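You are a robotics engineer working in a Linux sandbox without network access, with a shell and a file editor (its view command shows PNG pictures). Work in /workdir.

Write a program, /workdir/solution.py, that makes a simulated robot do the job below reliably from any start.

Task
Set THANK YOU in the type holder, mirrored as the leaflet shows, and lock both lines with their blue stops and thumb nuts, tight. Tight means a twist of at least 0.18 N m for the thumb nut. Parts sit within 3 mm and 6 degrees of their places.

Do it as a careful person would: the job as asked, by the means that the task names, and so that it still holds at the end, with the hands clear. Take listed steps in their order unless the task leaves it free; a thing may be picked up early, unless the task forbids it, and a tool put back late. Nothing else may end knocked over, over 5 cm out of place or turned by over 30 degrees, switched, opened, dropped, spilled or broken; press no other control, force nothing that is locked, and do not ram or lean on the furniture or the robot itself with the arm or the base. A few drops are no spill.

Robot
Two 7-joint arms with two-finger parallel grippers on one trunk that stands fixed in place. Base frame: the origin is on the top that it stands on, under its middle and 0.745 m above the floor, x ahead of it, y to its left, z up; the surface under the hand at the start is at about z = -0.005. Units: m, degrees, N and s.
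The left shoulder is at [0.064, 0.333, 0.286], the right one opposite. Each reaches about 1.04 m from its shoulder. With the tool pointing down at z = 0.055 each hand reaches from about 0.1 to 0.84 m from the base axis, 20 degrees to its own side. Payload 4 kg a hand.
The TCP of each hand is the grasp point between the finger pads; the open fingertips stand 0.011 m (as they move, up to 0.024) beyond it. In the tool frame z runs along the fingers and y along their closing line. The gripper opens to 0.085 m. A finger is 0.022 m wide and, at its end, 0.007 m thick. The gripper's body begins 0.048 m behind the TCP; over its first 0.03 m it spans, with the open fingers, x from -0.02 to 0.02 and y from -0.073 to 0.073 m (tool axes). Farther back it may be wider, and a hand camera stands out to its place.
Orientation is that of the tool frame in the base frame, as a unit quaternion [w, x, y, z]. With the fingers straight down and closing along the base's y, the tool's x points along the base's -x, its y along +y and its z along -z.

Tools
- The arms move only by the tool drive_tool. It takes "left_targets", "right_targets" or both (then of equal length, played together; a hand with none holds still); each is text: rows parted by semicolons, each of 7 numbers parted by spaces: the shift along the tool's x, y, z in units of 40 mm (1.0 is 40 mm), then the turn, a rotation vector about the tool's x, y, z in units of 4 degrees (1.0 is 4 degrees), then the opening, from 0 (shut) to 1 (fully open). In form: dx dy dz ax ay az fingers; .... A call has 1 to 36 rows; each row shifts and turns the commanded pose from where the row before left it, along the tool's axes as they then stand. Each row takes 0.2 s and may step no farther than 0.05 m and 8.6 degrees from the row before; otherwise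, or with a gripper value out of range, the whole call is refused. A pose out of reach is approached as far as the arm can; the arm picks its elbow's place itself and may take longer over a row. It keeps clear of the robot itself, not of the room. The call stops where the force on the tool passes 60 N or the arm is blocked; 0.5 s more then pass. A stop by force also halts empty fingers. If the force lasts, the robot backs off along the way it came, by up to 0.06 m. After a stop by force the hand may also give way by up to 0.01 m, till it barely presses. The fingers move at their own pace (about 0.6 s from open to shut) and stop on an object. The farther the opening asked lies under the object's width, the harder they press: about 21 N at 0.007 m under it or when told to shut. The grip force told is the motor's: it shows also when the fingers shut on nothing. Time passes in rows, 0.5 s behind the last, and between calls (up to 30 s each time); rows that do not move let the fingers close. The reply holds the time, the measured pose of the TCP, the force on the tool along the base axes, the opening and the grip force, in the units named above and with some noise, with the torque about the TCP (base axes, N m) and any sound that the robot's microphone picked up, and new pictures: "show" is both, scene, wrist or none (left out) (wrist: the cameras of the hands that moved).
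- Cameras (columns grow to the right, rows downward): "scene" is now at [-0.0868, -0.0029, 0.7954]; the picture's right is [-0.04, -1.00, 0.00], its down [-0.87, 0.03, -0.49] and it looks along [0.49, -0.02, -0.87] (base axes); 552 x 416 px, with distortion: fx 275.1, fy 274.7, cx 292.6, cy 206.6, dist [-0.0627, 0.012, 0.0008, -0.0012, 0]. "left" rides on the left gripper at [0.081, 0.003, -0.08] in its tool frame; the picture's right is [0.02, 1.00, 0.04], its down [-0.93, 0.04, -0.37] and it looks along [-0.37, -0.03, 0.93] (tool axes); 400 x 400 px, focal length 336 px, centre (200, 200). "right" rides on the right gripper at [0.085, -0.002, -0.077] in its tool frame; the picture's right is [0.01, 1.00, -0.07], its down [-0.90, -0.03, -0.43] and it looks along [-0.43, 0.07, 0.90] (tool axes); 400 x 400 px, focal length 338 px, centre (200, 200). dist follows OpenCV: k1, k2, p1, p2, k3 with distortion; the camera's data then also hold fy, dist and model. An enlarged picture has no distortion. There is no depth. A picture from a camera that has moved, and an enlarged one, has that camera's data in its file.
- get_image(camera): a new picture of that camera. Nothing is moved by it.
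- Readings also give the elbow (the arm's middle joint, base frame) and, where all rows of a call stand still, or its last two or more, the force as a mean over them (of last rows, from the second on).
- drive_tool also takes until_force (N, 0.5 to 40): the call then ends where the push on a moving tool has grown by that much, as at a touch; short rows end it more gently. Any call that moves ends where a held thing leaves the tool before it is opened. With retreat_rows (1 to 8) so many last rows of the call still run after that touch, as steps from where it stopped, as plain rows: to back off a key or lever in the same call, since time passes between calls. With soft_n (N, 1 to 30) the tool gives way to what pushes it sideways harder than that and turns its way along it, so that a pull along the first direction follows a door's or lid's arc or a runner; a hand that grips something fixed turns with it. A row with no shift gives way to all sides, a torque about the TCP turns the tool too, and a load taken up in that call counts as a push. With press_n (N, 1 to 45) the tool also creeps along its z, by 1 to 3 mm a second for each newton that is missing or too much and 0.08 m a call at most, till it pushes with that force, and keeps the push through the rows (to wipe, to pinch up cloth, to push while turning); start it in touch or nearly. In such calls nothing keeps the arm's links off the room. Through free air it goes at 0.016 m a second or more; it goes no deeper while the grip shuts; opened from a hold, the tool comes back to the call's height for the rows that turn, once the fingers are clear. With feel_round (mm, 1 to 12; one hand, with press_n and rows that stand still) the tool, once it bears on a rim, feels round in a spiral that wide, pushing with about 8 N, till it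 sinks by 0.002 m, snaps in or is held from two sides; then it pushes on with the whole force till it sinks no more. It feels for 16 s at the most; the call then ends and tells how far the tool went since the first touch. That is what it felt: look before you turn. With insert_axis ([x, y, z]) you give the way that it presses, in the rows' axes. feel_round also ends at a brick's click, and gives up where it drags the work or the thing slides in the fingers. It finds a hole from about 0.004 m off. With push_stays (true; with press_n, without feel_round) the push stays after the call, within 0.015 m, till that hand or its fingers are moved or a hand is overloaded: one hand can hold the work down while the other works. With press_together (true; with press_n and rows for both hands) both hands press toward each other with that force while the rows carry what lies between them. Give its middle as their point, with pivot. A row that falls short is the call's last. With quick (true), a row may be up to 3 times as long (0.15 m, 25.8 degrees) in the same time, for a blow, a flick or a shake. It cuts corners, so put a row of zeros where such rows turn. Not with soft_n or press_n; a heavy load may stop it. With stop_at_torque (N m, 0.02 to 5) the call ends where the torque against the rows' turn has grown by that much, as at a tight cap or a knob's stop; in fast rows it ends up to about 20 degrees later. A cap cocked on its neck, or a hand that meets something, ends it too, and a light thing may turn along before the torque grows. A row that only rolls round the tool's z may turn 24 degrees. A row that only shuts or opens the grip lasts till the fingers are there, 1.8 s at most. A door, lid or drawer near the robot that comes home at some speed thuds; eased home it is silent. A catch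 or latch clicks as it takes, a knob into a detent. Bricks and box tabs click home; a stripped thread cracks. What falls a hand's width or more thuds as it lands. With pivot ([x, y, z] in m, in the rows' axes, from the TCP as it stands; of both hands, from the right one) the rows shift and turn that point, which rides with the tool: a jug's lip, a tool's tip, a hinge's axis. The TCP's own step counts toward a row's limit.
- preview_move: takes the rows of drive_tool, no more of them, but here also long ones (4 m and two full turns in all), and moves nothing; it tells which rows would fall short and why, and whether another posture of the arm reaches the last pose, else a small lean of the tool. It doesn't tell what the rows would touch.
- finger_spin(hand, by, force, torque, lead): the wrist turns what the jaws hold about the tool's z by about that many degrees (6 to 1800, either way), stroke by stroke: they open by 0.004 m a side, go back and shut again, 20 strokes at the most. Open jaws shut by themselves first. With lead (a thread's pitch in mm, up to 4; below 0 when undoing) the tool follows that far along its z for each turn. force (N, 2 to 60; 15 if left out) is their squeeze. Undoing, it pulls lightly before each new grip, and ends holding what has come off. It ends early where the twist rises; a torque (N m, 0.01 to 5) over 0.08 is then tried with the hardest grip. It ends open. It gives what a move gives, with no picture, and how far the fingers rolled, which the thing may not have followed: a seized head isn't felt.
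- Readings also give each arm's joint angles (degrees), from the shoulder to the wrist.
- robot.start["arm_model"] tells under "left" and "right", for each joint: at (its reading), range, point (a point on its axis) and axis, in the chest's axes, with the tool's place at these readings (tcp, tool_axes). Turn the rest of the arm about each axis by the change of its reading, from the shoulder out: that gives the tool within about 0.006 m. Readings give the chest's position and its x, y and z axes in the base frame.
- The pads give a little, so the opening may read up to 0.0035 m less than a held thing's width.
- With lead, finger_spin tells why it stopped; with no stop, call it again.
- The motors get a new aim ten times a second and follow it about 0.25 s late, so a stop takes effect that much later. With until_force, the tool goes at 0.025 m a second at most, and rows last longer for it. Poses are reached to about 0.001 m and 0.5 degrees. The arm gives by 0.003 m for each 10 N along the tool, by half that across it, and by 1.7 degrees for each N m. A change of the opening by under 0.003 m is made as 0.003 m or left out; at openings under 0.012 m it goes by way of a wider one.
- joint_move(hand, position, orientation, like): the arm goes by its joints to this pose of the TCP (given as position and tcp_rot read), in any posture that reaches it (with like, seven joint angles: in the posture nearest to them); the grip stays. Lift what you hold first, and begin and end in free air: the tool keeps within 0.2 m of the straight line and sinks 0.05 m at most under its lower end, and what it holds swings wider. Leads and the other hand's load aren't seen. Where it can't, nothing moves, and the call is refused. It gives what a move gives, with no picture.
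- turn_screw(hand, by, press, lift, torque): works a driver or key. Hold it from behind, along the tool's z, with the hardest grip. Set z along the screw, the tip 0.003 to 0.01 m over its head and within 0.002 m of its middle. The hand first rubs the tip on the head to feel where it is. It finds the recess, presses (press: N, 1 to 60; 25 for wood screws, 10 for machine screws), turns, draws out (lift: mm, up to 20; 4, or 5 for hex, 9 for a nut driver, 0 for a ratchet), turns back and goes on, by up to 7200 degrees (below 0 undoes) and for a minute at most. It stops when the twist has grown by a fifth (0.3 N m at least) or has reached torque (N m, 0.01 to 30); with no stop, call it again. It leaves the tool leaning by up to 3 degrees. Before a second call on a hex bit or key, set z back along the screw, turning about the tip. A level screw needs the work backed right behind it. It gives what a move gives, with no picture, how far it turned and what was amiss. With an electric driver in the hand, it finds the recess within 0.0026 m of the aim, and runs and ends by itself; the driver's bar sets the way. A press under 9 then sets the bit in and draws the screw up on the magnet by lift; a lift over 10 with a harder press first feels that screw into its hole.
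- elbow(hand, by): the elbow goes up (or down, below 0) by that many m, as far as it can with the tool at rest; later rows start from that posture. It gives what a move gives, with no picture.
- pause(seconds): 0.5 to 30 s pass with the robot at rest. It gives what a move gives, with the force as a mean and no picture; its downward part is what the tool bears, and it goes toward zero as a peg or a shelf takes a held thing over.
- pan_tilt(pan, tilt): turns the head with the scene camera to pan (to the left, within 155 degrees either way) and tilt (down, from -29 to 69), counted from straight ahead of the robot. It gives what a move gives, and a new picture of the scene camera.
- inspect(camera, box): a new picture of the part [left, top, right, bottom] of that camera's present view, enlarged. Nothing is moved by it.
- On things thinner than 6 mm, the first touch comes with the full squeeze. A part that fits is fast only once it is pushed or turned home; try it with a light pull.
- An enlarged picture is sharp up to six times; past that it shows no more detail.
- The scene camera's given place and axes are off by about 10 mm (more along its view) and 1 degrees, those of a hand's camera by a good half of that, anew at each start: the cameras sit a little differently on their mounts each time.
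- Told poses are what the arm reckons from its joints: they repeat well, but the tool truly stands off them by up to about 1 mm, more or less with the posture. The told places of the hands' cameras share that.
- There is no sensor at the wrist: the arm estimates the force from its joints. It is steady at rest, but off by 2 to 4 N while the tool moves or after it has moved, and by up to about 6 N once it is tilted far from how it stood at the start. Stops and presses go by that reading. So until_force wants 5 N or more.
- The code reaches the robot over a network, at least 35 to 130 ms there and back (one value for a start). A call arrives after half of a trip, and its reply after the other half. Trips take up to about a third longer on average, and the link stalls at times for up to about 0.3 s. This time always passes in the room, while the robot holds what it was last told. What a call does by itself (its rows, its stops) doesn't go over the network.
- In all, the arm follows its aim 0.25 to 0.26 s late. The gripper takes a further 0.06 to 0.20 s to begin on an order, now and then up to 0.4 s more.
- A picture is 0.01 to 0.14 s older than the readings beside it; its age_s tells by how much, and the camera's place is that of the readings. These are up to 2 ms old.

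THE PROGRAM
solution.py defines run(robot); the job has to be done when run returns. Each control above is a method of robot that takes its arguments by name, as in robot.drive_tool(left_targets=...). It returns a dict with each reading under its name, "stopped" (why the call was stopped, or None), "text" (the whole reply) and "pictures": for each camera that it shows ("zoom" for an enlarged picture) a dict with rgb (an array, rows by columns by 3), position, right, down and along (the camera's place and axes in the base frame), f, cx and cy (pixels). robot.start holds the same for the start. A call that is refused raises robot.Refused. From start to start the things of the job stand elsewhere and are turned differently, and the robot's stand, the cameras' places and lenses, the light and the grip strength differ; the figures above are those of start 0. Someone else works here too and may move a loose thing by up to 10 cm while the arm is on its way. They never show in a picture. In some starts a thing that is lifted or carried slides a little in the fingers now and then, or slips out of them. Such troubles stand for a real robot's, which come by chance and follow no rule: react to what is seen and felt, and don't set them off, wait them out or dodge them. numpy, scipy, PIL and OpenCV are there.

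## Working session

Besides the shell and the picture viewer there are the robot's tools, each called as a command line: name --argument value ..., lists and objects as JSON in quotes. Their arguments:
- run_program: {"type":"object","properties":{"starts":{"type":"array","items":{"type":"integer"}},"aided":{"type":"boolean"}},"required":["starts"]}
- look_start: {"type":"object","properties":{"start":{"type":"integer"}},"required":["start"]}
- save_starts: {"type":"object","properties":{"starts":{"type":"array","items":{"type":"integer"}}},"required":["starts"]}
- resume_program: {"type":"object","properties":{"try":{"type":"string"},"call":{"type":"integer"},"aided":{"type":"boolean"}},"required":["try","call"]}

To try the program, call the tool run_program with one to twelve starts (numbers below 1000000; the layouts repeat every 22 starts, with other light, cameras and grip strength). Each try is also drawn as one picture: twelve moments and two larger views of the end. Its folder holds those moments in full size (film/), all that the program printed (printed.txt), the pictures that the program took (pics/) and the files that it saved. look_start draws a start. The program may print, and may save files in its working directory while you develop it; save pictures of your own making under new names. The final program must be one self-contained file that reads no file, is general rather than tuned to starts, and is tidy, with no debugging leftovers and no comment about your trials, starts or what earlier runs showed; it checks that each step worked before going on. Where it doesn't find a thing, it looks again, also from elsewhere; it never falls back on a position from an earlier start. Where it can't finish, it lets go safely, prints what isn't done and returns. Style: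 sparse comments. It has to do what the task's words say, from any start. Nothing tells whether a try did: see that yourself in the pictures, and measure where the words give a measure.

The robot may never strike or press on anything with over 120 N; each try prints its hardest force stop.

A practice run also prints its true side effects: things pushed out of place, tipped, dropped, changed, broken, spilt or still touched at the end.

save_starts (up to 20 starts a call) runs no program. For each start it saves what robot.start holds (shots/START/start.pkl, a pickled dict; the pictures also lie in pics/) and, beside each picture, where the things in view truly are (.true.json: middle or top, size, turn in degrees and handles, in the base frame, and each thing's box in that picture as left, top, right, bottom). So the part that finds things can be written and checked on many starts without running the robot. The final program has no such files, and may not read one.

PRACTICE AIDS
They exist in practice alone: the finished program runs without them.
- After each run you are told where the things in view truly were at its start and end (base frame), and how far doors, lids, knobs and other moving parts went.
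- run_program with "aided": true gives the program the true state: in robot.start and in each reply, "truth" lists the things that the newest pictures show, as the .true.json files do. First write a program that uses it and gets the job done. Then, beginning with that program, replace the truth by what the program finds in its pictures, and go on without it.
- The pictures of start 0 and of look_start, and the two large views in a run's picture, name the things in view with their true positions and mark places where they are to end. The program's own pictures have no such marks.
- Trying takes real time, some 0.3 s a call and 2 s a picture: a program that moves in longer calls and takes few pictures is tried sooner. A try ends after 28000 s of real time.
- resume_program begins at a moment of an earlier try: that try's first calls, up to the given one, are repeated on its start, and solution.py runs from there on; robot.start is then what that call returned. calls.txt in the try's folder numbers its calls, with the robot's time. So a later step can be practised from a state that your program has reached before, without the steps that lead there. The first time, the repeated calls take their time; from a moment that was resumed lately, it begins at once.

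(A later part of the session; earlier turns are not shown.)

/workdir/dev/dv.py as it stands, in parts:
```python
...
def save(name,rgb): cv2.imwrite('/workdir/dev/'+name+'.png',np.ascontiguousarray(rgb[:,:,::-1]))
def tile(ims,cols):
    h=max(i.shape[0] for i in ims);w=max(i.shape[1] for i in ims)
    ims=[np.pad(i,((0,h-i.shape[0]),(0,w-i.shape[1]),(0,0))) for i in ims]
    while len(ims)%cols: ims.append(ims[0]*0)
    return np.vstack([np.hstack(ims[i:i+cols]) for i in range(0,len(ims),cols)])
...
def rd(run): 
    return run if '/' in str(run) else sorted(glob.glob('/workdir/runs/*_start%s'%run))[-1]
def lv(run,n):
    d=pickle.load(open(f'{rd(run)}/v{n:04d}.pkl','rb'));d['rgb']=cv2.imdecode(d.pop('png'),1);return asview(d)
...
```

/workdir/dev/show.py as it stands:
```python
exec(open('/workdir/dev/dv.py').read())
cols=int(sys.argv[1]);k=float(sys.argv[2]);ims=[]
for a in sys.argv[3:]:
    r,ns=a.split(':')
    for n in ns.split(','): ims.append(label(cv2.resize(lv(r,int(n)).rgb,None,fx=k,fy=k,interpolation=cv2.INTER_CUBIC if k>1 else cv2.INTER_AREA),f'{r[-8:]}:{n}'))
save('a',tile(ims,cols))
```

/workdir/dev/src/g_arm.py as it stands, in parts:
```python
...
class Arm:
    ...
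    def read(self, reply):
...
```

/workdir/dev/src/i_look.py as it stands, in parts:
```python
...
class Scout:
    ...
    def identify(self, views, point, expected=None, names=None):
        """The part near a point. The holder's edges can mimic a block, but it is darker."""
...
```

```bash
cd /workdir && cat > dev/lg.sh <<'E'
#!/bin/bash
# lg.sh start from to
d=$(ls -d /workdir/runs/*_start$1 | tail -1)
awk -F'[][ ]+' -v a=$2 -v b=$3 '$2>=a && $2<=b' $d/log.txt | grep -vE "use\(|stroke|identify.*None|STOPPED.*changed by|look|pick\(\)|set_in\(\)|< advance|approach\(|recover\(\)$|put_down\(\)|${X:-zzz}" | sed -E 's/  */ /g; s/ [0-9]*s\]/]/; s/\([0-9.]*s\)//; s/pose//g; s/identify\([^=]*/id /; s/ spacing block//g; s/; the commanded.*//; s/out of reach, approached as far as the arm can//; s/= None//; s/, arr\([0-9, ]*\)//; s/Setback //; s/stopped in row [0-9]* \([a-z]* hand\): //' | cut -c1-${W:-150} | head -${N:-40}
E
chmod +x dev/lg.sh; W=200 dev/lg.sh 11 536 549; X='travel.*j\[|id ' dev/lg.sh 11 309 318;  X='travel.*j\[|id ' dev/lg.sh 11 344 352; dev/lg.sh 6 62 68; dev/lg.sh 6 93 100
```

```text
[ 536] SLOT the stop of line 1 view536 True [0.73 0. ] dz0.0 a0.4 s0.96
[ 536] < set_in = True 
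[ 536] advance(the stop of line 2)
[ 536] find(stop, None) = <stop [ 51.4 -423.3 2.7] yaw165.5 tilt0 s0.96 m172> 
[ 536] choose_plan(the stop of line 2) = <plan right c106 grip[-7.6 0. 17.6] lean50 -> table [ 0.35 -0.804 0.003]> 
[ 538] travel([ 120.5 -482.5 56.4]h165.5l50.0)  j[ -27 48 12 124 12 55 -166] 
[ 541] id = <stop [ 50.9 -422.8 2.7] yaw165.2 tilt0 s0.99 m339> 
[ 541] < approach = <stop [ 50.9 -422.8 2.7] yaw165.2 tilt0 s0.96 m172> 
[ 543] TEXT right hand : row 8 (row 8: the arm would meet the robot's body; short by 0.004 m and 0.0 degrees)
[ 543] reach_in([ 58.2 -424.7 20.3]h165.2l50.0) !! the fingers met something
[ 543] < pick !! the fingers met something
[ 545] TEXT right hand : row 1 (row 1: the arm would meet the robot's body; short by 0.008 m and 0.0 degrees)
[ 547] TEXT right hand : row 1 (row 1: the arm would meet the robot's body; short by 0.008 m and 0.0 degrees)
[ 549] TEXT right hand : row 1 (row 1: the arm would meet the robot's body; short by 0.009 m and 0.0 degrees)
[ 309] id = <N [ 349.7 -804.6 3.9] yaw121.2 tilt90 s0.96 m93> 
[ 309] < read_letter = <N [ 349.7 -804.6 3.9] yaw121.2 tilt90 s0.96 m93> 
[ 309] < find = <N [ 349.7 -804.6 3.9] yaw121.2 tilt90 s0.96 m93> 
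[ 309] choose_plan(the N of line 1) = <plan right c71 grip[ 0. 18. 19.2] lean40 -> table [0.19 0.006 0.004]> 
[ 314] id = <N [ 348.5 -805.1 3.9] yaw121.1 tilt90 s0.95 m176> 
[ 314] < approach = <N [ 348.5 -805.1 3.9] yaw121.1 tilt90 s0.96 m93> 
[ 316] reach_in([ 365. -795.2 21.9]h-148.9l50.0)  at [ 364. -795.7 21.2]h-149.1l50.1 F[-1. -1.2 0.5] open27.5 
[ 318] STOPPED drive_tool the held thing left the tool
[ 318] < pick !! the held thing left the tool
[ 344] id = <N [ 308.8 -740.5 1.9] yaw-62.3 tilt90 s0.89 m88> 
[ 344] < read_letter = <N [ 308.8 -740.5 1.9] yaw-62.3 tilt90 s0.89 m88> 
[ 344] < find = <N [ 308.8 -740.5 1.9] yaw-62.3 tilt90 s0.89 m88> 
[ 344] choose_plan(the N of line 1) = <plan right c71 grip[-22.3 0. 14.6] lean60 -> table [ 0.4 -0.774 0.004]> 
[ 348] id = <N [ 309.3 -740.9 1.9] yaw-62.3 tilt90 s0.91 m202> 
[ 348] < approach = <N [ 309.3 -740.9 1.9] yaw-62.3 tilt90 s0.89 m88> 
[ 350] reach_in([ 316.1 -753.8 24.2]h-62.3l30.0)  at [ 315.7 -753.7 23.3]h-62.6l30.1 F[0.5 0.3 0.8] open31.9 
[ 352] STOPPED drive_tool the held thing left the tool
[ 352] < pick !! the held thing left the tool
[ 62] travel([216.2 105.8 89.7]h64.4l30.0)  j[ 69 29 -6 131 -34 -12 27] 
[ 65] < approach !! the short is not as it was
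[ 66] recover()  
[ 66] advance(the short of line 1)
[ 66] find(short, [0.2522 0.1811 0.003 ]) = <short [134.4 982.8 3. ] yaw5.7 tilt0 s0.82 m46> 
[ 66] choose_plan(the short of line 1) = <plan left c52 grip[-0. -3.8 21.2] lean10 -> table [ 0.327 -0.081 0.003]> 
[ 67] travel([ -76.8 -705.9 450. ]h-110.0l0.0) !! the right arm fell short
[ 67] < use !! the right arm fell short
[ 68] recover()  
[ 68] advance(the short of line 1)
[ 68] find(short, [0.1344 0.9828 0.003 ]) = <short [134.4 982.8 3. ] yaw5.7 tilt0 s0.82 m46> 
[ 68] choose_plan(the short of line 1) = <plan left c45 grip[-0. -0.1 20. ] lean0 -> table [ 0.207 -0.001 0.003]> 
[ 96] id = <short [-24.2 886.7 5.8] yaw93.2 tilt99 s0.68 m29> 
[ 96] < survey = True 
[ 96] < find = <short [-24.2 886.7 5.8] yaw93.2 tilt99 s0.68 m29> 
[ 96] choose_plan(the short of line 1) = <plan left c55 grip[ 0. 14.3 -21.8] lean150 -> table [-0.043 0.679 0.003]> 
[ 97] travel([-135.4 884.2 52.7]h8.6l51.1) !! the left arm fell short
[ 97] < approach !! the left arm fell short
[ 100] recover()  
[ 100] advance(the short of line 1)
[ 100] find(short, [-0.0242 0.8867 0.0058]) = <short [-24.2 886.7 5.8] yaw93.2 tilt99 s0.68 m29> 
[ 100] choose_plan(the short of line 1) = <plan left c59 grip[ 0. 16.2 -19.4] lean140 -> table [-0.043 0.679 0.003]> 
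```

```bash
cd /workdir && cat > dev/a.py <<'E'
exec(open('/workdir/dev/dv.py').read())
ims=[lv(11,int(f[-8:-4])).rgb for f in sorted(glob.glob(rd(11)+'/v05[34]*.pkl'))[-2:]]
im=cv2.imread(rd(11)+'/film.png')[:,:,::-1];ims+=[im[600:1000,150:550],im[600:1000,760:1160]]
save('a',tile(ims,4))
E
python3 dev/a.py
```

```text
(no output)
```

View /workdir/dev/a.png

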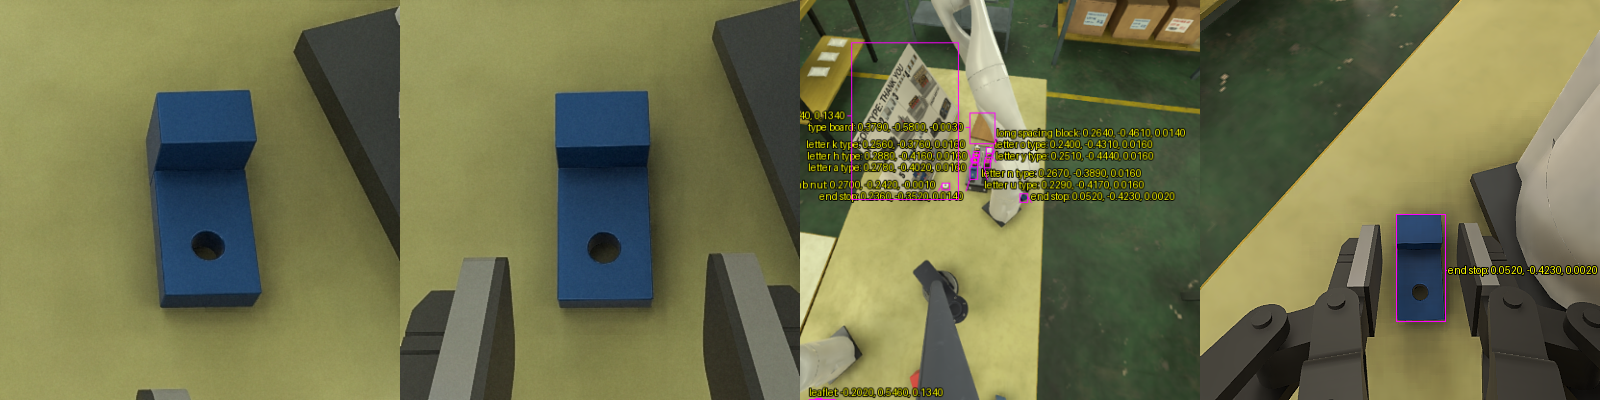

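```bash
cd /workdir && X='travel|advance|find|recover|survey' W=110 N=50 dev/lg.sh 6 30 142 | grep -E 'short|long|!!|pick'; ls runs/024_start6/v00[4-9]* | sed 's/.*v00//; s/.pkl//' | tr '\n' ' '; sed -n '/^\[  6[5-7]/p' runs/024_start6/log.txt | grep -i text | cut -c1-200
```

```text
[ 35] id = <long [ 97.4 101.7 3. ] yaw46.8 tilt0 s0.97 m77> 
[ 42] id = <short [252.2 181.1 3. ] yaw64.4 tilt0 s0.92 m55> 
[ 54] id = <short [134.4 982.8 3. ] yaw5.7 tilt0 s0.82 m46> 
[ 61] choose_plan(the short of line 1) = <plan right c91 grip[-8.1 0. 26.3] lean30 -> the short of line 1> 
[ 65] < approach !! the short is not as it was
[ 66] choose_plan(the short of line 1) = <plan left c52 grip[-0. -3.8 21.2] lean10 -> table [ 0.327 -0.081 0.0
[ 67] < use !! the right arm fell short
[ 68] choose_plan(the short of line 1) = <plan left c45 grip[-0. -0.1 20. ] lean0 -> table [ 0.207 -0.001 0.00
[ 89] < approach !! the short is not as it was
[ 96] id = <short [-24.2 886.7 5.8] yaw93.2 tilt99 s0.68 m29> 
[ 96] choose_plan(the short of line 1) = <plan left c55 grip[ 0. 14.3 -21.8] lean150 -> table [-0.043 0.679 0.
[ 97] < approach !! the left arm fell short
[ 100] choose_plan(the short of line 1) = <plan left c59 grip[ 0. 16.2 -19.4] lean140 -> table [-0.043 0.679 0
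[ 105] < approach !! the short is not as it was
[ 121] id = <short [303.9 261.6 3. ] yaw55.6 tilt0 s0.86 m54> 
[ 121] choose_plan(the short of line 1) = <plan left c92 grip[ 7.1 0. 27.1] lean30 -> the short of line 1> 
[ 125] id = <short [305.7 263.4 3. ] yaw56.2 tilt0 s0.93 m125> 
[ 125] < approach = <short [305.7 263.4 3. ] yaw56.2 tilt0 s0.86 m54> 
[ 129] < pick  at [309. 269.4 70.3]h56.3l29.8 F[ 1. -2.4 -0.7] open20.5 
[ 140] SLOT the short of line 1 view140 True [ 1.61 -0.4 ] dz0.0 a0.3 s1.00
[ 140] choose_plan(the long of line 2) = <plan left c25 grip[-0. -3.8 20.9] lean10 -> table [-0.043 0.679 0.00
40 41 42 44 45 46 47 48 49 50 51 52 53 54 56 57 58 60 61 63 65 73 76 78 80 82 84 87 89 92 93 94 95 96 
```

```bash
cd /workdir && python3 dev/show.py 5 0.8 6:44,54,89,96,105; grep -E '^\[  (6[2-7]|9[0-7])' runs/024_start6/log.txt | grep travel | cut -c1-150;  sed -n '66,68p;97,98p' runs/024_start6/calls.txt
```

```text
[  62    125s]     travel(pose[216.2 105.8  89.7]h64.4l30.0) = None j[ 69  29  -6 131 -34 -12  27] 
[  67    153s]     travel(pose[ -76.8 -705.9  450. ]h-110.0l0.0) !! Setback the right arm fell short
[  91    238s]         travel(pose[131.  900.1 265.9]h102.7l0.0) = None j[-82  39   1  58  -1  83 -19] 
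[  97    266s]     travel(pose[-135.4  884.2   52.7]h8.6l51.1) !! Setback the left arm fell short
66 130.7 s drive_tool
67 153.3 s drive_tool
68 154.5 s drive_tool
97 266.1 s drive_tool
98 267.1 s drive_tool
```

View /workdir/dev/a.png

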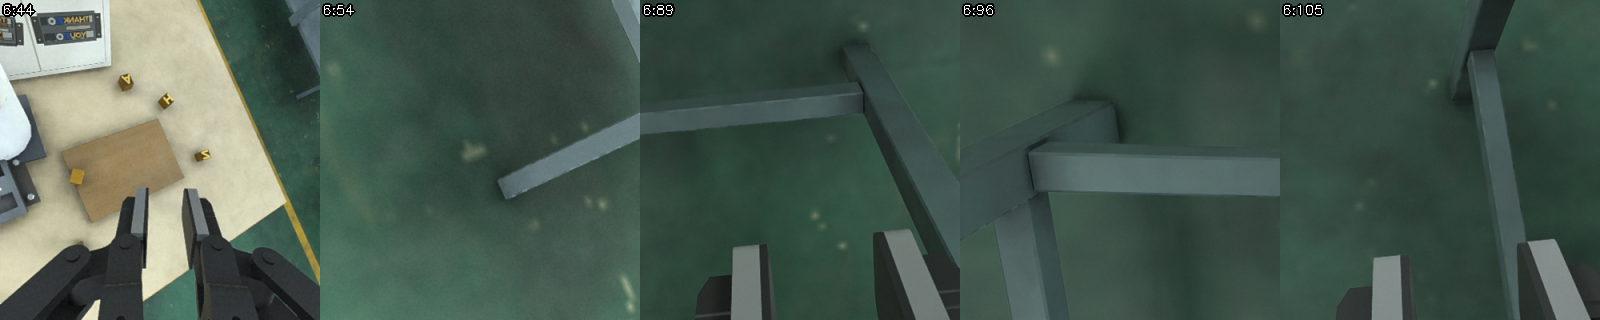

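```bash
cd /workdir && wc -l dev/src/*.py && cat dev/build.sh && cat dev/src/j_job.py
```

```text
   110 dev/src/a_geo.py
   134 dev/src/b_kin.py
    78 dev/src/c_view.py
   147 dev/src/d_edges.py
   119 dev/src/e_holder.py
   148 dev/src/f_parts.py
   119 dev/src/f_room.py
   163 dev/src/g_arm.py
   306 dev/src/h_plan.py
   362 dev/src/i_look.py
   351 dev/src/j_job.py
  2037 total
#!/bin/sh
cd /workdir
cat dev/src/[a-j]_*.py > solution.py
[ "$1" = clean ] || cat dev/trace.py "$@" >> solution.py
python3 -m py_compile solution.py


# ---------------------------------------------------------------- the job

TWIST = 0.24  # N m: the 0.18 that counts as tight, and a margin for the arm's reading
TRIALS = np.array([(0, 0, 0), (-1.2, 0, 0), (1.2, 0, 0), (0, 1, 0), (0, -1, 0), (-2.3, 0, 0), (2.3, 0, 0)]) * MM


class Job(Scout):
    """Takes each part to its place and tightens the nuts."""

    def __init__(self, robot):
        super().__init__(robot)
        self.held = self.plan = None
        self.last_seen = None

    def work(self):
        self.get_bearings()
        slots = self.world.slots
        self.complete([slot for slot in slots if slot.shape.name not in ("stop", "nut")])
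        self.complete([slot for slot in slots if slot.shape.name != "nut"])
        self.complete(slots)

    def complete(self, slots):
        """Fills the slots in order, then looks them all over and mends what is amiss."""
        for _ in range(3):
            for slot in slots:
                self.last_seen = None
                self.persist(lambda: slot.part or self.advance(slot), f"{slot} could not be set")
                if slot.shape.name == "nut":
                    self.persist(lambda: slot.tight or self.tighten(slot), f"{slot} could not be tightened", 4)
            if self.audit(slots):
                return
        raise Unfinished("parts do not stay in their places")

    def persist(self, step, complaint, tries=14):
        for _ in range(tries):
            try:
                if step():
                    return
            except (Setback, self.robot.Refused):
                self.recover()
        raise Unfinished(complaint)

    def audit(self, slots):
        """Looks at parts that have been set; those that are not in place count as loose again."""
        world = self.world
        doubtful = [slot for slot in slots if slot.part and not slot.tight]
        self.arm.gap = 0.03
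        for slant, end in itertools.product((0, 0.3, -0.3), (-45 * MM, -115 * MM)):
            near = [slot for slot in doubtful if abs(slot.present_pose()[0, 3] - end) < 0.045]
            target = apply(world.holder, [end, 0, 0.01])
            if near and self.look(target, [0.24, 0.28], world.holder[:3, :3] @ [slant, 0.1, -1]):
                view = self.close_up(target, 0.06)
                doubtful = [slot for slot in doubtful if slot not in near or not self.check_slot(slot, view)]
        for slot in doubtful:
            slot.part, slot.turned = None, 0
        return all(slot.part for slot in slots)

    def advance(self, slot):
        """Makes one move toward filling a slot, and tells if it is filled."""
        world = self.world
        later = [other for other in world.filled(slot.line) if world.slots.index(other) > world.slots.index(slot)]
        if later:
            if later[-1].tight:
                raise Unfinished(f"{slot} is out of place in a locked line")
            part, later[-1].part = later[-1].part, None
            return self.put_aside(part)
        part = self.find(slot.shape, self.last_seen)
        for other in world.loose_parts():
            if other is not part and world.over_holder(other.place, 0):
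                return self.put_aside(other)
        return self.move(part, lambda part: self.choose_plan(part, slot))

    def put_aside(self, part):
        return self.move(part, lambda part: self.world.plan_relay(part, self.arm))

    def choose_plan(self, part, slot):
        """Straight into the slot if that is easy enough, else by way of a free spot."""
        straight, ideal = self.world.plan_setting(part, slot, self.arm)
        if not ideal:
            raise Unfinished(f"no hand can get to the place of {slot}")
        if straight and straight.cost < ideal.cost + 30 + 100 * part.relays:
            return straight
        return self.world.plan_relay(part, ideal.arm) or straight

    def move(self, part, planner):
        self.last_seen = part.place
        plan = planner(part)
        if not plan:
            return self.make_room(part)
        for _ in range(4):
            self.use(plan.arm)
            part = self.approach(part, plan)
            gaps = [plan.width, plan.width + PICK_PLAY]
            around = self.world.obstacles(self.arm, part)
            if min(around.clearance(part.pose @ plan.grip, finger_balls(gap)) for gap in gaps) > 0:
                break
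            plan = planner(part)
            if not plan:
                return False
            if plan.arm is self.arm and angle_between(part.pose @ plan.grip, self.arm.aim) < 15:
                break
        else:
            return False
        self.pick(part, plan)
        return self.set_in() if plan.slot else self.put_down()

    def make_room(self, part):
        """Gets to know more of the table, or takes away the neighbour that blocks a part."""
        world = self.world
        near = [other for other in world.loose_parts() if 0 < length(other.place - part.place) < 0.07]
        for other in sorted(near, key=lambda other: length(other.place - part.place)):
            if world.plan_relay(other, self.arm):
                return self.put_aside(other)
        self.forget(part)
        between = np.mean([arm.base for arm in self.arms], 0) + 0.3 * X
        self.survey(lambda: False, 1.0 * (length(world.map.cells - between) < 0.2), 0.42)
        return False

    def approach(self, part, plan):
        """Brings the open hand over a part and measures from two sides where it is now."""
        arm, world, views = self.arm, self.world, []
        arm.gap = plan.width + PICK_PLAY
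        grip, around = part.pose @ plan.grip, world.obstacles(arm)
        first = next((tool for tool in grip @ OVERLOOKS if np.isfinite(strain(arm.base, tool))
                      and around.arm_clearance(arm.base, tool, arm.gap) > 0.012
                      and around.clearance(tool, finger_balls(arm.gap)) > 0.01), None)
        try:
            for tool in [first] * (first is not None) + [grip @ BACK_OFF]:
                arm.drive([tool]) if views else self.travel(tool)
                views.insert(0, self.close_up(part.place).behind(world.part_boxes(part)))
        except Setback:
            world.failures.append((arm, grip))
            raise
        found = self.identify(views, part.place, part)
        if not found or found.shape is not part.shape or angle_between(found.pose, part.pose) > 20:
            self.forget(part)
            self.note(found)
            raise Setback(f"the {part.shape.name} is not as it was")
        part.pose = found.pose
        return part

    def reach_in(self, tool):
        """Lowers the open fingers round a part."""
        self.arm.drive([tool @ frame(-0.03 * Z)], step=0.015, swing=5)
        self.arm.drive([tool], step=0.004, touching=True, until_force=9)
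        if length((self.arm.pose - tool)[:3, 3]) > 2.5 * MM:
            self.world.failures.append((self.arm, tool))
            raise Setback("the fingers met something")

    def pick(self, part, plan):
        arm = self.arm
        self.reach_in(part.pose @ plan.grip)
        arm.set_gap(0)
        if abs(arm.opening - plan.width) > 3.5 * MM:
            self.world.failures.append((arm, arm.pose))
            raise Setback(f"the {part.shape.name} is not between the fingers")
        self.forget(part)
        self.held, self.plan = part, plan
        plan.grip = plan.grip @ frame(apply(inverse(part.pose @ plan.grip), arm.pose[:3, 3]) * [1, 0, 1])
        self.lift()

    def lift(self):
        self.arm.drive([shifted(self.arm.aim, 0.04 * Z)], step=0.012)

    def carry(self, pose):
        """Takes the held part through free air to a pose."""
        hull = apply(inverse(self.plan.grip), self.held.shape.hull[::2])
        self.travel(pose @ self.plan.grip, np.column_stack([hull, np.zeros(len(hull))]))

    def check_hold(self):
        """Measures how the held part sits in the fingers, and gives the close-up."""
        arm, plan, shape = self.arm, self.plan, self.held.shape
        if arm.opening < plan.width - 4 * MM:
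            raise Setback(f"the {shape.name} slipped out")
        expected, axes = arm.pose @ inverse(plan.grip), arm.pose[:3, :3]
        view = self.close_up(expected[:3, 3] - 0.012 * Z)
        found = shape.fit([view], expected, [0.15, 1, 0.15, 0.1, 0.3, 0.1], axes=axes)
        edges = EdgeMap(view, found.place, 0.012)
        turned = [edges.slide(shape, frame(expected[:3, 3], tilt @ expected[:3, :3]), unit(view.eye - found.place))
                  for tilt in turn(axes[:, 1], np.arange(-32, 33, 4))]
        slid = max((shape.fit([view], guess.pose, [3, 1, 3, 0.1, 5, 0.1], axes=axes)
                    for guess in [found, *sorted(turned, key=merit_of)[-4:]]), key=merit_of)
        if slid.merit > 1.08 * found.merit:
            found = slid
        if found.share < 0.55:
            raise Setback(f"the {shape.name} sits askew in the fingers")
        plan.grip = inverse(found.pose) @ arm.pose
        return view.behind(moved(found.pose, shape.boxes) + self.world.part_boxes())

    def set_in(self):
        """Takes the held part into its slot, and tells if it is seen there afterwards."""
        arm, world, plan, slot = self.arm, self.world, self.plan, self.plan.slot
        on_stud = slot.shape.name in ("stop", "nut")
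        line = world.filled(slot.line)
        push = max(other.short for other in [plan, *line]) - plan.short + 2.5 * MM
        gap = frame(-push * X * (not on_stud))
        height = 0.021 if slot.raised else 0.029
        self.carry(shifted(arm.holder @ gap @ plan.goal, 0.05 * Z))
        self.last_seen = apply(arm.holder, plan.goal[:3, 3])
        for trial in TRIALS:
            arm.drive([shifted(arm.holder @ gap @ plan.goal, height * Z) @ plan.grip], step=0.012, swing=4)
            holder = self.holder_in(self.check_hold())
            if not world.fits(arm, plan):
                raise Setback(f"the {slot.shape.name} has slid too far in the fingers")
            tool = holder @ shifted(gap, trial) @ plan.goal @ plan.grip
            arm.drive([shifted(tool, (height - 3 * MM) * Z)], step=0.008, swing=4)
            if self.lower(tool, on_stud) < 1.3 * slot.raised + 3 * MM:
                break
            self.lift_to(tool[2, 3] + height)
        else:
            raise Setback(f"{slot} does not go in")
        if not on_stud:
            self.close_line(holder @ plan.goal @ plan.grip, holder[:3, 0])
        slot.part, slot.short = self.held, plan.short
        for other in [*line, slot]:
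            other.short = min(other.short, plan.short)
            other.part.pose = world.holder @ other.present_pose()
        self.release(RELEASE_PLAY)
        return self.check_slot(slot, self.close_up(slot.part.place)) or self.audit([slot])

    def lower(self, tool, firmly):
        """Lowers the held part till it bears on something, and gives the height that it falls short by."""
        depth = -1.5 * MM if firmly else 1.2 * MM
        self.arm.drive([shifted(tool, depth * Z)], step=0.0015, touching=True, until_force=6)
        return self.arm.pose[2, 3] - tool[2, 3]

    def close_line(self, home, along):
        """Slides the held part, just clear of the channel's floor, against its line and sets it down."""
        arm = self.arm
        arm.drive([arm.aim])
        arm.drive([shifted(home, 1.2 * MM * Z + 1.8 * MM * along)] * 3, step=0.001, touching=True)
        reached = np.clip((arm.pose - home)[:3, 3] @ along - 0.2 * MM, -2 * MM, 2 * MM)
        arm.drive([shifted(home, reached * along - 0.3 * MM * Z)], step=0.001, touching=True)

    def lift_to(self, z):
        self.arm.drive([shifted(self.arm.aim, max(z - self.arm.aim[2, 3], 0) * Z)], step=0.012)

    def put_down(self):
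        """Puts the held part on the table, to be taken up anew."""
        arm, plan, part = self.arm, self.plan, self.held
        self.carry(shifted(plan.goal, 0.04 * Z))
        self.last_seen = plan.goal[:3, 3]
        with suppress(Setback):
            self.check_hold()
        arm.drive([shifted(plan.goal, 0.014 * Z) @ plan.grip], step=0.01, swing=4)
        self.lower(plan.goal @ plan.grip, True)
        part.pose, part.circled = plan.goal, False
        part.relays += 1
        self.release(PICK_PLAY)
        return False

    def release(self, play):
        self.world.parts.append(self.held)
        self.held = None
        self.arm.set_gap(self.arm.opening + play)
        self.arm.drive([self.arm.aim @ BACK_OFF], step=0.012)

    def recover(self):
        """Gets the working hand empty and clear of things after a step went wrong."""
        arm, world = self.arm, self.world
        for attempt in range(5):
            with suppress(Setback, self.robot.Refused):
                if self.held:
                    arm.set_gap(0)
                    if arm.opening > 6 * MM and attempt < 3:
                        self.lift_to(world.table + 0.1)
                        plan = world.plan_rest(arm, arm, self.held, self.plan.grip[None], np.zeros(1), self.plan.width)
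                        self.plan = plan or Plan(0, arm, self.plan.grip, self.plan.width, self.held.pose)
                        return self.put_down()
                    if arm.opening > 6 * MM:
                        below = shifted(arm.aim, (world.table + 0.02 - arm.aim[2, 3]) * Z)
                        arm.drive([below], step=0.004, touching=True, until_force=6)
                    self.held, self.last_seen = None, arm.pose[:3, 3] * [1, 1, 0]
                if arm.pose[2, 3] < world.table + 0.075:
                    arm.set_gap(max(arm.gap, arm.opening + RELEASE_PLAY * (arm.gap == 0)))
                return self.lift_to(world.table + 0.1)

    def stroke(self, plan, swing, **options):
        """Goes back with open fingers, grips the nut and turns it on. Tells if the twist stopped it."""
        def arc(last, sink):
            shares = np.linspace(0, 1, int(abs(last - angle()) / 8) + 2)[1:]
            turns = turn(Z, angle() + shares * (last - angle()))
            return plan.goal @ frame(-sink * np.outer(shares, Z), turns) @ plan.grip

        def angle():
            return bearing((inverse(plan.goal) @ arm.aim @ inverse(plan.grip))[:, 0])

        arm, (start, end) = self.arm, plan.sweep
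        arm.drive(arc(start, 0), swing=8.4)
        idle = arm.force
        arm.set_gap(0)
        if abs(arm.opening - plan.width) > 3.5 * MM:
            raise Setback("the nut is not between the fingers")
        push = arm.force - idle
        stalled = arm.drive(arc(end, THREAD_PITCH * MM * (start - end) / 360), swing=swing, touching=True, **options)
        plan.slot.turned += start - angle()
        push += arm.force
        arm.set_gap(plan.width + SPIN_PLAY)
        # The nut pushes the gripping hand toward its true axis.
        plan.goal = shifted(plan.goal, np.clip(push - arm.force, -8, 8) * [1, 1, 0] * 0.035 * MM)
        return stalled

    def tighten(self, slot):
        """Runs a nut down, till it stops three strokes in a row, and wrings it as far as the fingers can."""
        plan = self.world.plan_strokes(slot, self.arm)
        if not plan:
            raise Unfinished(f"no hand can turn {slot}")
        self.use(plan.arm)
        arm, stalls = self.arm, 0
        arm.gap = plan.width + SPIN_PLAY
        self.travel(arm.holder @ slot.pose @ plan.grip @ frame(-0.03 * Z))
        plan.goal = self.holder_in(self.close_up(slot.part.place).behind(self.world.part_boxes())) @ slot.pose
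        self.reach_in(plan.goal @ plan.grip)
        while slot.raised:
            self.stroke(plan, 8.4)
        for _ in range(int(360 * THREAD_TURNS / np.ptp(plan.sweep))):
            stalls = stalls + 1 if self.stroke(plan, 4.2, stop_at_torque=TWIST) else 0
            if stalls == 3:
                for _ in range(3):
                    self.stroke(plan, 4.2)
                slot.tight = True
                break
        arm.drive([arm.aim @ BACK_OFF], step=0.012)
        return slot.tight

    def stand_clear(self):
        if self.arm:
            self.recover()
            with suppress(Setback, self.robot.Refused):
                polar = to_polar(self.arm.base, self.arm.aim)
                polar[1:5] = 0.4, TALLEST + 0.1, 0, 0
                self.travel(from_polar(self.arm.base, polar))

    def undone(self):
        slots = self.world.slots
        return ([f"{slot} is not set" for slot in slots if not slot.part]
                + [f"{slot} is not tight" for slot in slots if slot.shape.name == "nut" and not slot.tight]
                or ["nothing is set"])


def run(robot):
    job = Job(robot)
    try:
        job.work()
        print("THANK YOU is set and both lines are locked.")
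    except (Unfinished, Setback, robot.Refused) as reason:
        print(f"Stopped because {reason}. Not done: {'; '.join(job.undone())}.")
    finally:
        job.stand_clear()
```

```bash
cd /workdir && cat dev/src/h_plan.py
```

```text
# ---------------------------------------------------------------- planning

PICK_PLAY, RELEASE_PLAY, SPIN_PLAY, SQUEEZE = 11 * MM, 7 * MM, 6 * MM, 30 * MM
BACK_OFF = frame(-0.055 * Z)
OVERLOOKS = frame([(-0.035, 0, -0.09), (-0.02, 0.04, -0.08), (-0.02, -0.04, -0.08), (0, 0, -0.12), (0.04, 0, -0.09)])
ACROSS_Y, ACROSS_X, ACROSS_Z = np.eye(3), turn(Z, 90), turn(X, 90)


class Grips:
    """Ways to hold a part across one of its axes: tool poses in its frame, and their costs."""

    def __init__(self, shape, across):
        half = abs(shape.half @ across)
        self.width = 2 * half[1]
        u, v = np.meshgrid(*(np.arange(0.35 * MM - h, h, 0.7 * MM) for h in half[::2]))
        face = np.column_stack([u.ravel(), 0 * u.ravel(), v.ravel()])
        solid, side = Obstacles(-1, shape.boxes), (half[1] - 0.02 * MM) * Y
        face = face[np.all(solid.distance(np.stack([face + side, face - side]) @ across.T) < 0, 0)]
        shift, depth = (w.reshape(-1, 1) * MM for w in np.meshgrid(np.arange(-12, 12.1, 1.5), np.arange(6, 23, 1.2)))
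        tools, costs = [], []
        for axes in turn(Y, np.arange(0, 360, 10)):
            x, _, z = (face @ axes).T
            touched = (abs(x - x.mean() - shift) < FINGER_HALF_WIDTH) & (z < z.min() + depth - MM)
            weights = touched / np.maximum(touched.sum(1, keepdims=True), 1)
            spread = np.sqrt(abs(weights @ (x ** 2 + z ** 2) - (weights @ x) ** 2 - (weights @ z) ** 2)) / MM
            lever = (weights @ x - x.mean()) / MM
            off_centre = abs(lever - shift[:, 0] / MM)
            lacking = np.maximum(min(100, len(face) / 3) - touched.sum(1), 0)
            good = (touched.sum(1) >= 36) & (off_centre < 6.8)
            places = (x.mean() + shift) * X + (z.min() + depth - tip_reach(self.width)) * Z
            for flip in turn(Z, [0, 180]):
                tools.append(frame(axes=across @ axes) @ frame(places[good], flip))
                costs.append(60 / spread[good] + (0.1 * off_centre ** 2 + 0.2 * abs(lever) + 0.4 * lacking)[good])
        self.tools, self.costs = np.concatenate(tools), np.concatenate(costs)


@dataclass(eq=False)
class Slot:
    """A part's place in the holder's frame, and the part once it is there. Where the hand cannot
    get to the place, the part is left short of it, and the next ones push it home."""

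    shape: Shape
    line: int
    pose: np.ndarray
    part: Sighting = None
    short: float = 0.0
    turned: float = 0.0
    tight: bool = False

    @property
    def raised(self):
        """How far a nut still stands over its seat."""
        return max(THREAD_TURNS - self.turned / 360, 0) * THREAD_PITCH * MM * (self.shape.name == "nut")

    def present_pose(self):
        return shifted(self.pose, self.raised * Z - self.short * X)

    def __str__(self):
        return f"the {self.shape.name} of line {self.line + 1}"


def make_slots(shapes, scale):
    """All places, in the leaflet's order: spacing blocks, letters, stops, nuts."""
    blocks, letters, stops, nuts = [], [], [], []
    for line, names in enumerate(LINES):
        end = np.array([0, CHANNEL_Y[line], -CHANNEL_DEPTH]) * scale * MM
        stud = end + STUD_X[line] * scale * MM * X
        for name in names:
            shape = shapes[name]
            (letters if name in LETTERS else blocks).append(Slot(shape, line, frame(end + shape.half * [-1, 0, 1])))
            end = end - (2 * shape.half[0] + 0.05 * MM) * X
        stops.append(Slot(shapes["stop"], line, frame(stud + (BLOCK_HEIGHT / 2 * Z - STOP_HOLE * X) * scale * MM)))
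        nuts.append(Slot(shapes["nut"], line, frame(stud + (STOP_PLATE + NUT_HEIGHT / 2) * scale * MM * Z)))
    return blocks + letters + stops + nuts


@dataclass(eq=False)
class Plan:
    """Which arm holds a part how, and where the part goes: into a slot, or onto the table."""

    cost: float
    arm: Arm
    grip: np.ndarray
    width: float
    goal: np.ndarray
    slot: Slot = None
    short: float = 0.0
    sweep: np.ndarray = None


def cheapest(plans):
    return min((plan for plan in plans if plan and np.isfinite(plan.cost)), key=lambda plan: plan.cost, default=None)


class World:
    """What is known of the table, and the plans that follow from it."""

    def __init__(self, arms):
        self.arms = arms
        self.table, self.scale = TALLEST, USUAL_SCALE
        self.holder = self.holder_model = self.map = None
        self.shapes, self.slots, self.parts, self.leaflet, self.board = {}, [], [], [], []
        self.failures = []
        self._grips = {}

    def grips(self, shape, across=ACROSS_Y):
        key = shape.name, across.tobytes()
        if key not in self._grips:
            self._grips[key] = Grips(shape, across)
        return self._grips[key]

    def loose_parts(self):
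        return [part for part in self.parts if all(slot.part is not part for slot in self.slots)]

    def filled(self, line):
        return [slot for slot in self.slots if slot.part and slot.line == line]

    def all_found(self):
        wanted = Counter(slot.shape.name for slot in self.slots)
        missing = wanted - Counter(part.shape.name for part in self.parts if part.legible)
        return set(missing) <= set(LETTERS) and missing.total() <= sum(not part.legible for part in self.parts)

    def over_holder(self, point, margin):
        beyond = abs(apply(inverse(self.holder), point) - np.mean(FLANGE_X) * self.scale * MM * X)[:2]
        return all(beyond < np.array([np.ptp(FLANGE_X), np.ptp(BODY_Y)]) / 2 * self.scale * MM + [margin, max(margin, 0)])

    def grounded(self, part, view, doubt):
        """A part's pose, moved along the line of sight onto the nearest thing that could bear it."""
        foot, poses = part.shape.foot(part.pose), []
        top, board = self.holder[2, 3], Obstacles(-1, self.board)
        for level, bears in ((self.table, lambda place: True),
                             (self.table + BOARD_HEIGHT, lambda place: board.distance(place) < 0.022),
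                             (top, lambda place: self.over_holder(place, 0)),
                             (top - CHANNEL_DEPTH * self.scale * MM, lambda place: self.over_holder(place, 0))):
            place = view.at_height(part.place, part.place[2] + level - foot)
            if bears(place) and abs(level - max(foot, self.table)) < doubt:
                poses.append(frame(place, part.pose[:3, :3]))
        return min(poses, key=lambda pose: abs(pose[2, 3] - part.place[2]), default=part.pose)

    def part_boxes(self, *without):
        return [item for part in self.parts if part not in without for item in moved(part.pose, part.shape.boxes)]

    def rods(self, arm):
        """The arms' columns, the head's mast and the other arm."""
        rods = [(0 * Z, 0.3 * Z, 0.05), (0.3 * Z, np.array([-0.14, 0, 0.85]), 0.06)]
        for other in self.arms:
            rods += [(other.base, other.base + 0.3 * Z, 0.049)] + other.rods() * (other is not arm)
        return rods

    def screens(self, arm, tool):
        """What may block the view of a hand's camera, but for the hand."""
        _, elbow, wrist = elbow_up(arm.base, tool)
        own = [(arm.base + SHOULDER_Z * Z, elbow, 0.06), (elbow, wrist, 0.05)]
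        return self.leaflet + [rod_box(*rod) for rod in self.rods(arm) + own]

    def obstacles(self, arm, *without):
        boxes = self.leaflet + self.board + self.part_boxes(*without)
        boxes += [box((-0.053, 0.053), (-0.053, 0.053), (-0.02, 0.003), frame(other.base)) for other in self.arms]
        if self.holder_model:
            boxes += moved(shifted(self.holder, MM * Z), self.holder_model.boxes)
        return Obstacles(self.table + 1.5 * MM, boxes, self.rods(arm))

    def costs(self, arm, tools, gaps, obstacles, lean_cost):
        """How awkward it is to stand at each tool pose and to come and go from there."""
        flat = tools.reshape(-1, 4, 4)
        lean = lean_of(flat)
        cost = np.where((lean < 63) & (abs(flat[:, 2, 1]) < 0.45), lean_cost * lean * (1 + (lean / 60) ** 3), np.inf)
        close = obstacles.near(flat[:, :3, 3].mean(0), np.ptp(flat[:, :3, 3], axis=0).max() / 2 + 0.05)

        def fingers(poses):
            room = np.min([close.clearance(poses, finger_balls(gap)) for gap in gaps], 0) / MM
            return np.where(room > 0.6, 2.5 * np.maximum(2.5 - room, 0), np.inf)

        def hand(poses):
            room = obstacles.arm_clearance(arm.base, poses, max(gaps)) / MM
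            return np.where(room > 7, 0.5 * np.maximum(22 - room, 0), np.inf)

        def failed(poses):
            return sum(25 * (length(poses[:, :3, 3] - pose[:3, 3]) < 0.05) * (angle_between(poses, pose) < 8)
                       for other, pose in self.failures if other is arm)

        tests = [lambda poses: np.where(Obstacles(obstacles.table).clearance(poses, finger_balls(gaps[0])[::6]) > 0,
                                        0, np.inf),
                 lambda poses: strain(arm.base, poses), fingers, hand, failed,
                 lambda poses: 0.2 * strain(arm.base, poses @ BACK_OFF),
                 lambda poses: 0.2 * strain(arm.base, shifted(poses, 0.075 * Z)),
                 lambda poses: 0.2 * fingers(poses @ frame(-0.015 * Z)),
                 lambda poses: 0.2 * hand(poses @ BACK_OFF)]
        for test in tests:
            live = np.isfinite(cost)
            if live.any():
                cost[live] += test(flat[live])
        return cost.reshape(tools.shape[:-2])

    def pick_costs(self, arm, part, grips):
        """For each grip: its cost, and the part's symmetry that gives it."""
        twins = part.shape.symmetries[:4 if part.shape.name == "nut" else 1]
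        costs = self.costs(arm, part.pose @ twins[:, None] @ grips.tools, [grips.width, grips.width + PICK_PLAY],
                           self.obstacles(arm, part), 0.25)
        return costs.min(0) + grips.costs, twins[costs.argmin(0)]

    def round_slot(self, arm, slot, short, part=None):
        """The obstacles at a slot. The fingers keep off the line, however it stands across its channel."""
        line = self.filled(slot.line) * (slot.shape.name != "nut")
        obstacles = self.obstacles(arm, part, *(other.part for other in line))
        obstacles.boxes += [(self.holder @ shifted(other.pose, -min(short, other.short) * X),
                             other.shape.half + 3 * MM * Y) for other in line]
        return obstacles

    def fits(self, arm, plan):
        """Whether a part can still be set as it now sits in the fingers."""
        tool, obstacles = self.holder @ plan.goal @ plan.grip, self.round_slot(arm, plan.slot, plan.short)
        return (obstacles.clearance(tool, finger_balls(plan.width)) > -0.7 * MM
                and obstacles.arm_clearance(arm.base, tool, plan.width) > 3 * MM)

    def place_costs(self, arm, slot, short, grips, part):
        """For each grip: the cost of setting a part in a slot, and its pose in the holder."""
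        goals = shifted(slot.pose, -short * X) @ slot.shape.symmetries
        costs = self.costs(arm, self.holder @ goals[:, None] @ grips.tools, [grips.width, grips.width + RELEASE_PLAY],
                           self.round_slot(arm, slot, short, part), 0.5)
        return costs.min(0), goals[costs.argmin(0)]

    def plan_setting(self, part, slot, active):
        """The best way to take a part straight to its slot, and the best that the slot allows."""
        grips, plans, ideals = self.grips(slot.shape), [], []
        last = min(other.pose[0, 3] for other in self.slots if other.line == slot.line and other.shape.name in LETTERS)
        for short, arm in itertools.product(np.arange(0, max(slot.pose[0, 3] - last, 0) + MM, 8 * MM), self.arms):
            extra = 12 * (arm is not active) + 12 * (arm.holder is None) + 20 * (short > 0) + 0.2 * short / MM
            if short and any(ideal.cost < extra + 25 for ideal in ideals):
                continue
            place, goals = self.place_costs(arm, slot, short, grips, part)
            ideals.append(Plan(np.min(place + grips.costs) + extra, arm, None, 0, None))
            if part.legible and np.isfinite(place).any():
                pick, twins = self.pick_costs(arm, part, grips)
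                k = np.argmin(pick + place)
                plans.append(Plan(pick[k] + place[k] + extra, arm, twins[k] @ grips.tools[k], grips.width,
                                  goals[k] @ inverse(twins[k]), slot, short))
        return cheapest(plans), cheapest(ideals)

    def free_spots(self, arm, taker):
        """A few bare places, with their costs, for one arm to put a part and the taker to fetch it."""
        room = self.map.room()
        cells, room = self.map.cells[room > 0.035], room[room > 0.035]
        around = self.obstacles(arm)
        clear = Obstacles(-1, around.boxes, around.rods).distance(cells + 0.01 * Z)
        cost = 200 * np.maximum(0.12 - clear, 0) + 400 * np.maximum(0.07 - room, 0)
        cost += 15 * length(cells - self.holder[:3, 3]) + np.where(clear > 0.04, 0, np.inf)
        for other in (arm, taker):
            cost += 300 * np.maximum(abs(length(cells - other.base) - 0.46) - 0.1, 0)
        spots = []
        while len(spots) < 3 and np.isfinite(cost).any():
            spots.append((cost.min(), cells[np.argmin(cost)]))
            cost[length(cells - spots[-1][1]) < 0.08] = np.inf
        return spots

    def plan_rest(self, arm, taker, part, tools, costs, width):
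        """The best of some grips and the best free place to put a part, as upright as it can be."""
        shape, plans, obstacles = part.shape, [], self.obstacles(arm, part)
        spots, headings = self.free_spots(arm, taker), turn(Z, np.arange(0, 360, 20))
        rests = {tuple(np.round(axes[2], 2) + 0): axes
                 for axes in (rest @ twin[:3, :3] for twin in shape.symmetries for rest in shape.rests)}
        for axes in rests.values():
            upright = max((axes @ twin[:3, :3])[2, 2] for twin in shape.symmetries)
            lying = frame(-shape.foot(frame(axes=axes)) * Z, axes)
            held = lying @ tools
            fine = (Obstacles(0).clearance(held, finger_balls(width)) > 2.2 * MM) & (lean_of(held) < 63)
            order = np.flatnonzero(fine)[np.argsort((costs + 0.25 * lean_of(held))[fine])]
            _, firsts = np.unique(np.round(tools[order, :3, 0], 2), axis=0, return_index=True)
            chosen = order[np.sort(firsts)[:14]]
            for spot_cost, spot in spots if len(chosen) else ():
                goals = frame(spot, headings) @ lying
                total = self.costs(arm, goals[:, None] @ tools[chosen], [width, width + PICK_PLAY], obstacles, 0.25)
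                facing = goals[:, :3, 0 if upright > 0.9 else 2] @ unit(spot - taker.base)
                total += costs[chosen] + 12 * abs(facing)[:, None] + spot_cost + 150 * (1 - upright)
                g, k = np.unravel_index(np.argmin(total), total.shape)
                plans.append(Plan(total[g, k], arm, tools[chosen[k]], width, goals[g]))
        return cheapest(plans)

    def plan_relay(self, part, taker):
        plans = []
        for arm, across in itertools.product(self.arms, (ACROSS_Y, ACROSS_X, ACROSS_Z)):
            grips = self.grips(part.shape, across)
            pick, twins = self.pick_costs(arm, part, grips)
            pick += 20 * (arm is not taker) + 4 * (across is not ACROSS_Y)
            good = np.isfinite(pick)
            if good.any():
                plans.append(self.plan_rest(arm, taker, part, (twins @ grips.tools)[good], pick[good], grips.width))
        return cheapest(plans)

    def plan_strokes(self, slot, active):
        """The arm and grip that turn a nut farthest without meeting the stop's head."""
        grips, plans, angles = self.grips(slot.shape), [], np.arange(-60, 61, 3)
        nut, gaps = self.holder @ slot.pose, [grips.width, grips.width + SPIN_PLAY]
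        for arm in self.arms:
            obstacles = self.obstacles(arm, slot.part)
            obstacles.boxes = [(pose, half + 0.8 * MM) for pose, half in obstacles.boxes]
            rough = grips.costs + self.costs(arm, nut @ grips.tools, gaps, obstacles, 0.5)
            for k in [k for k in np.argsort(rough)[:60] if np.isfinite(rough[k])]:
                tools = nut @ frame(axes=turn(Z, angles)) @ grips.tools[k]
                runs, _ = ndimage.label(np.isfinite(self.costs(arm, tools, gaps, obstacles, 0)))
                free = angles[runs == runs[len(angles) // 2]]
                cost = rough[k] + 900 / (np.ptp(free) + 1) + 8 * (arm is not active)
                plans.append(Plan(cost, arm, grips.tools[k], grips.width, nut, slot, sweep=free[[-1, 0]]))
        return cheapest(plans)
```

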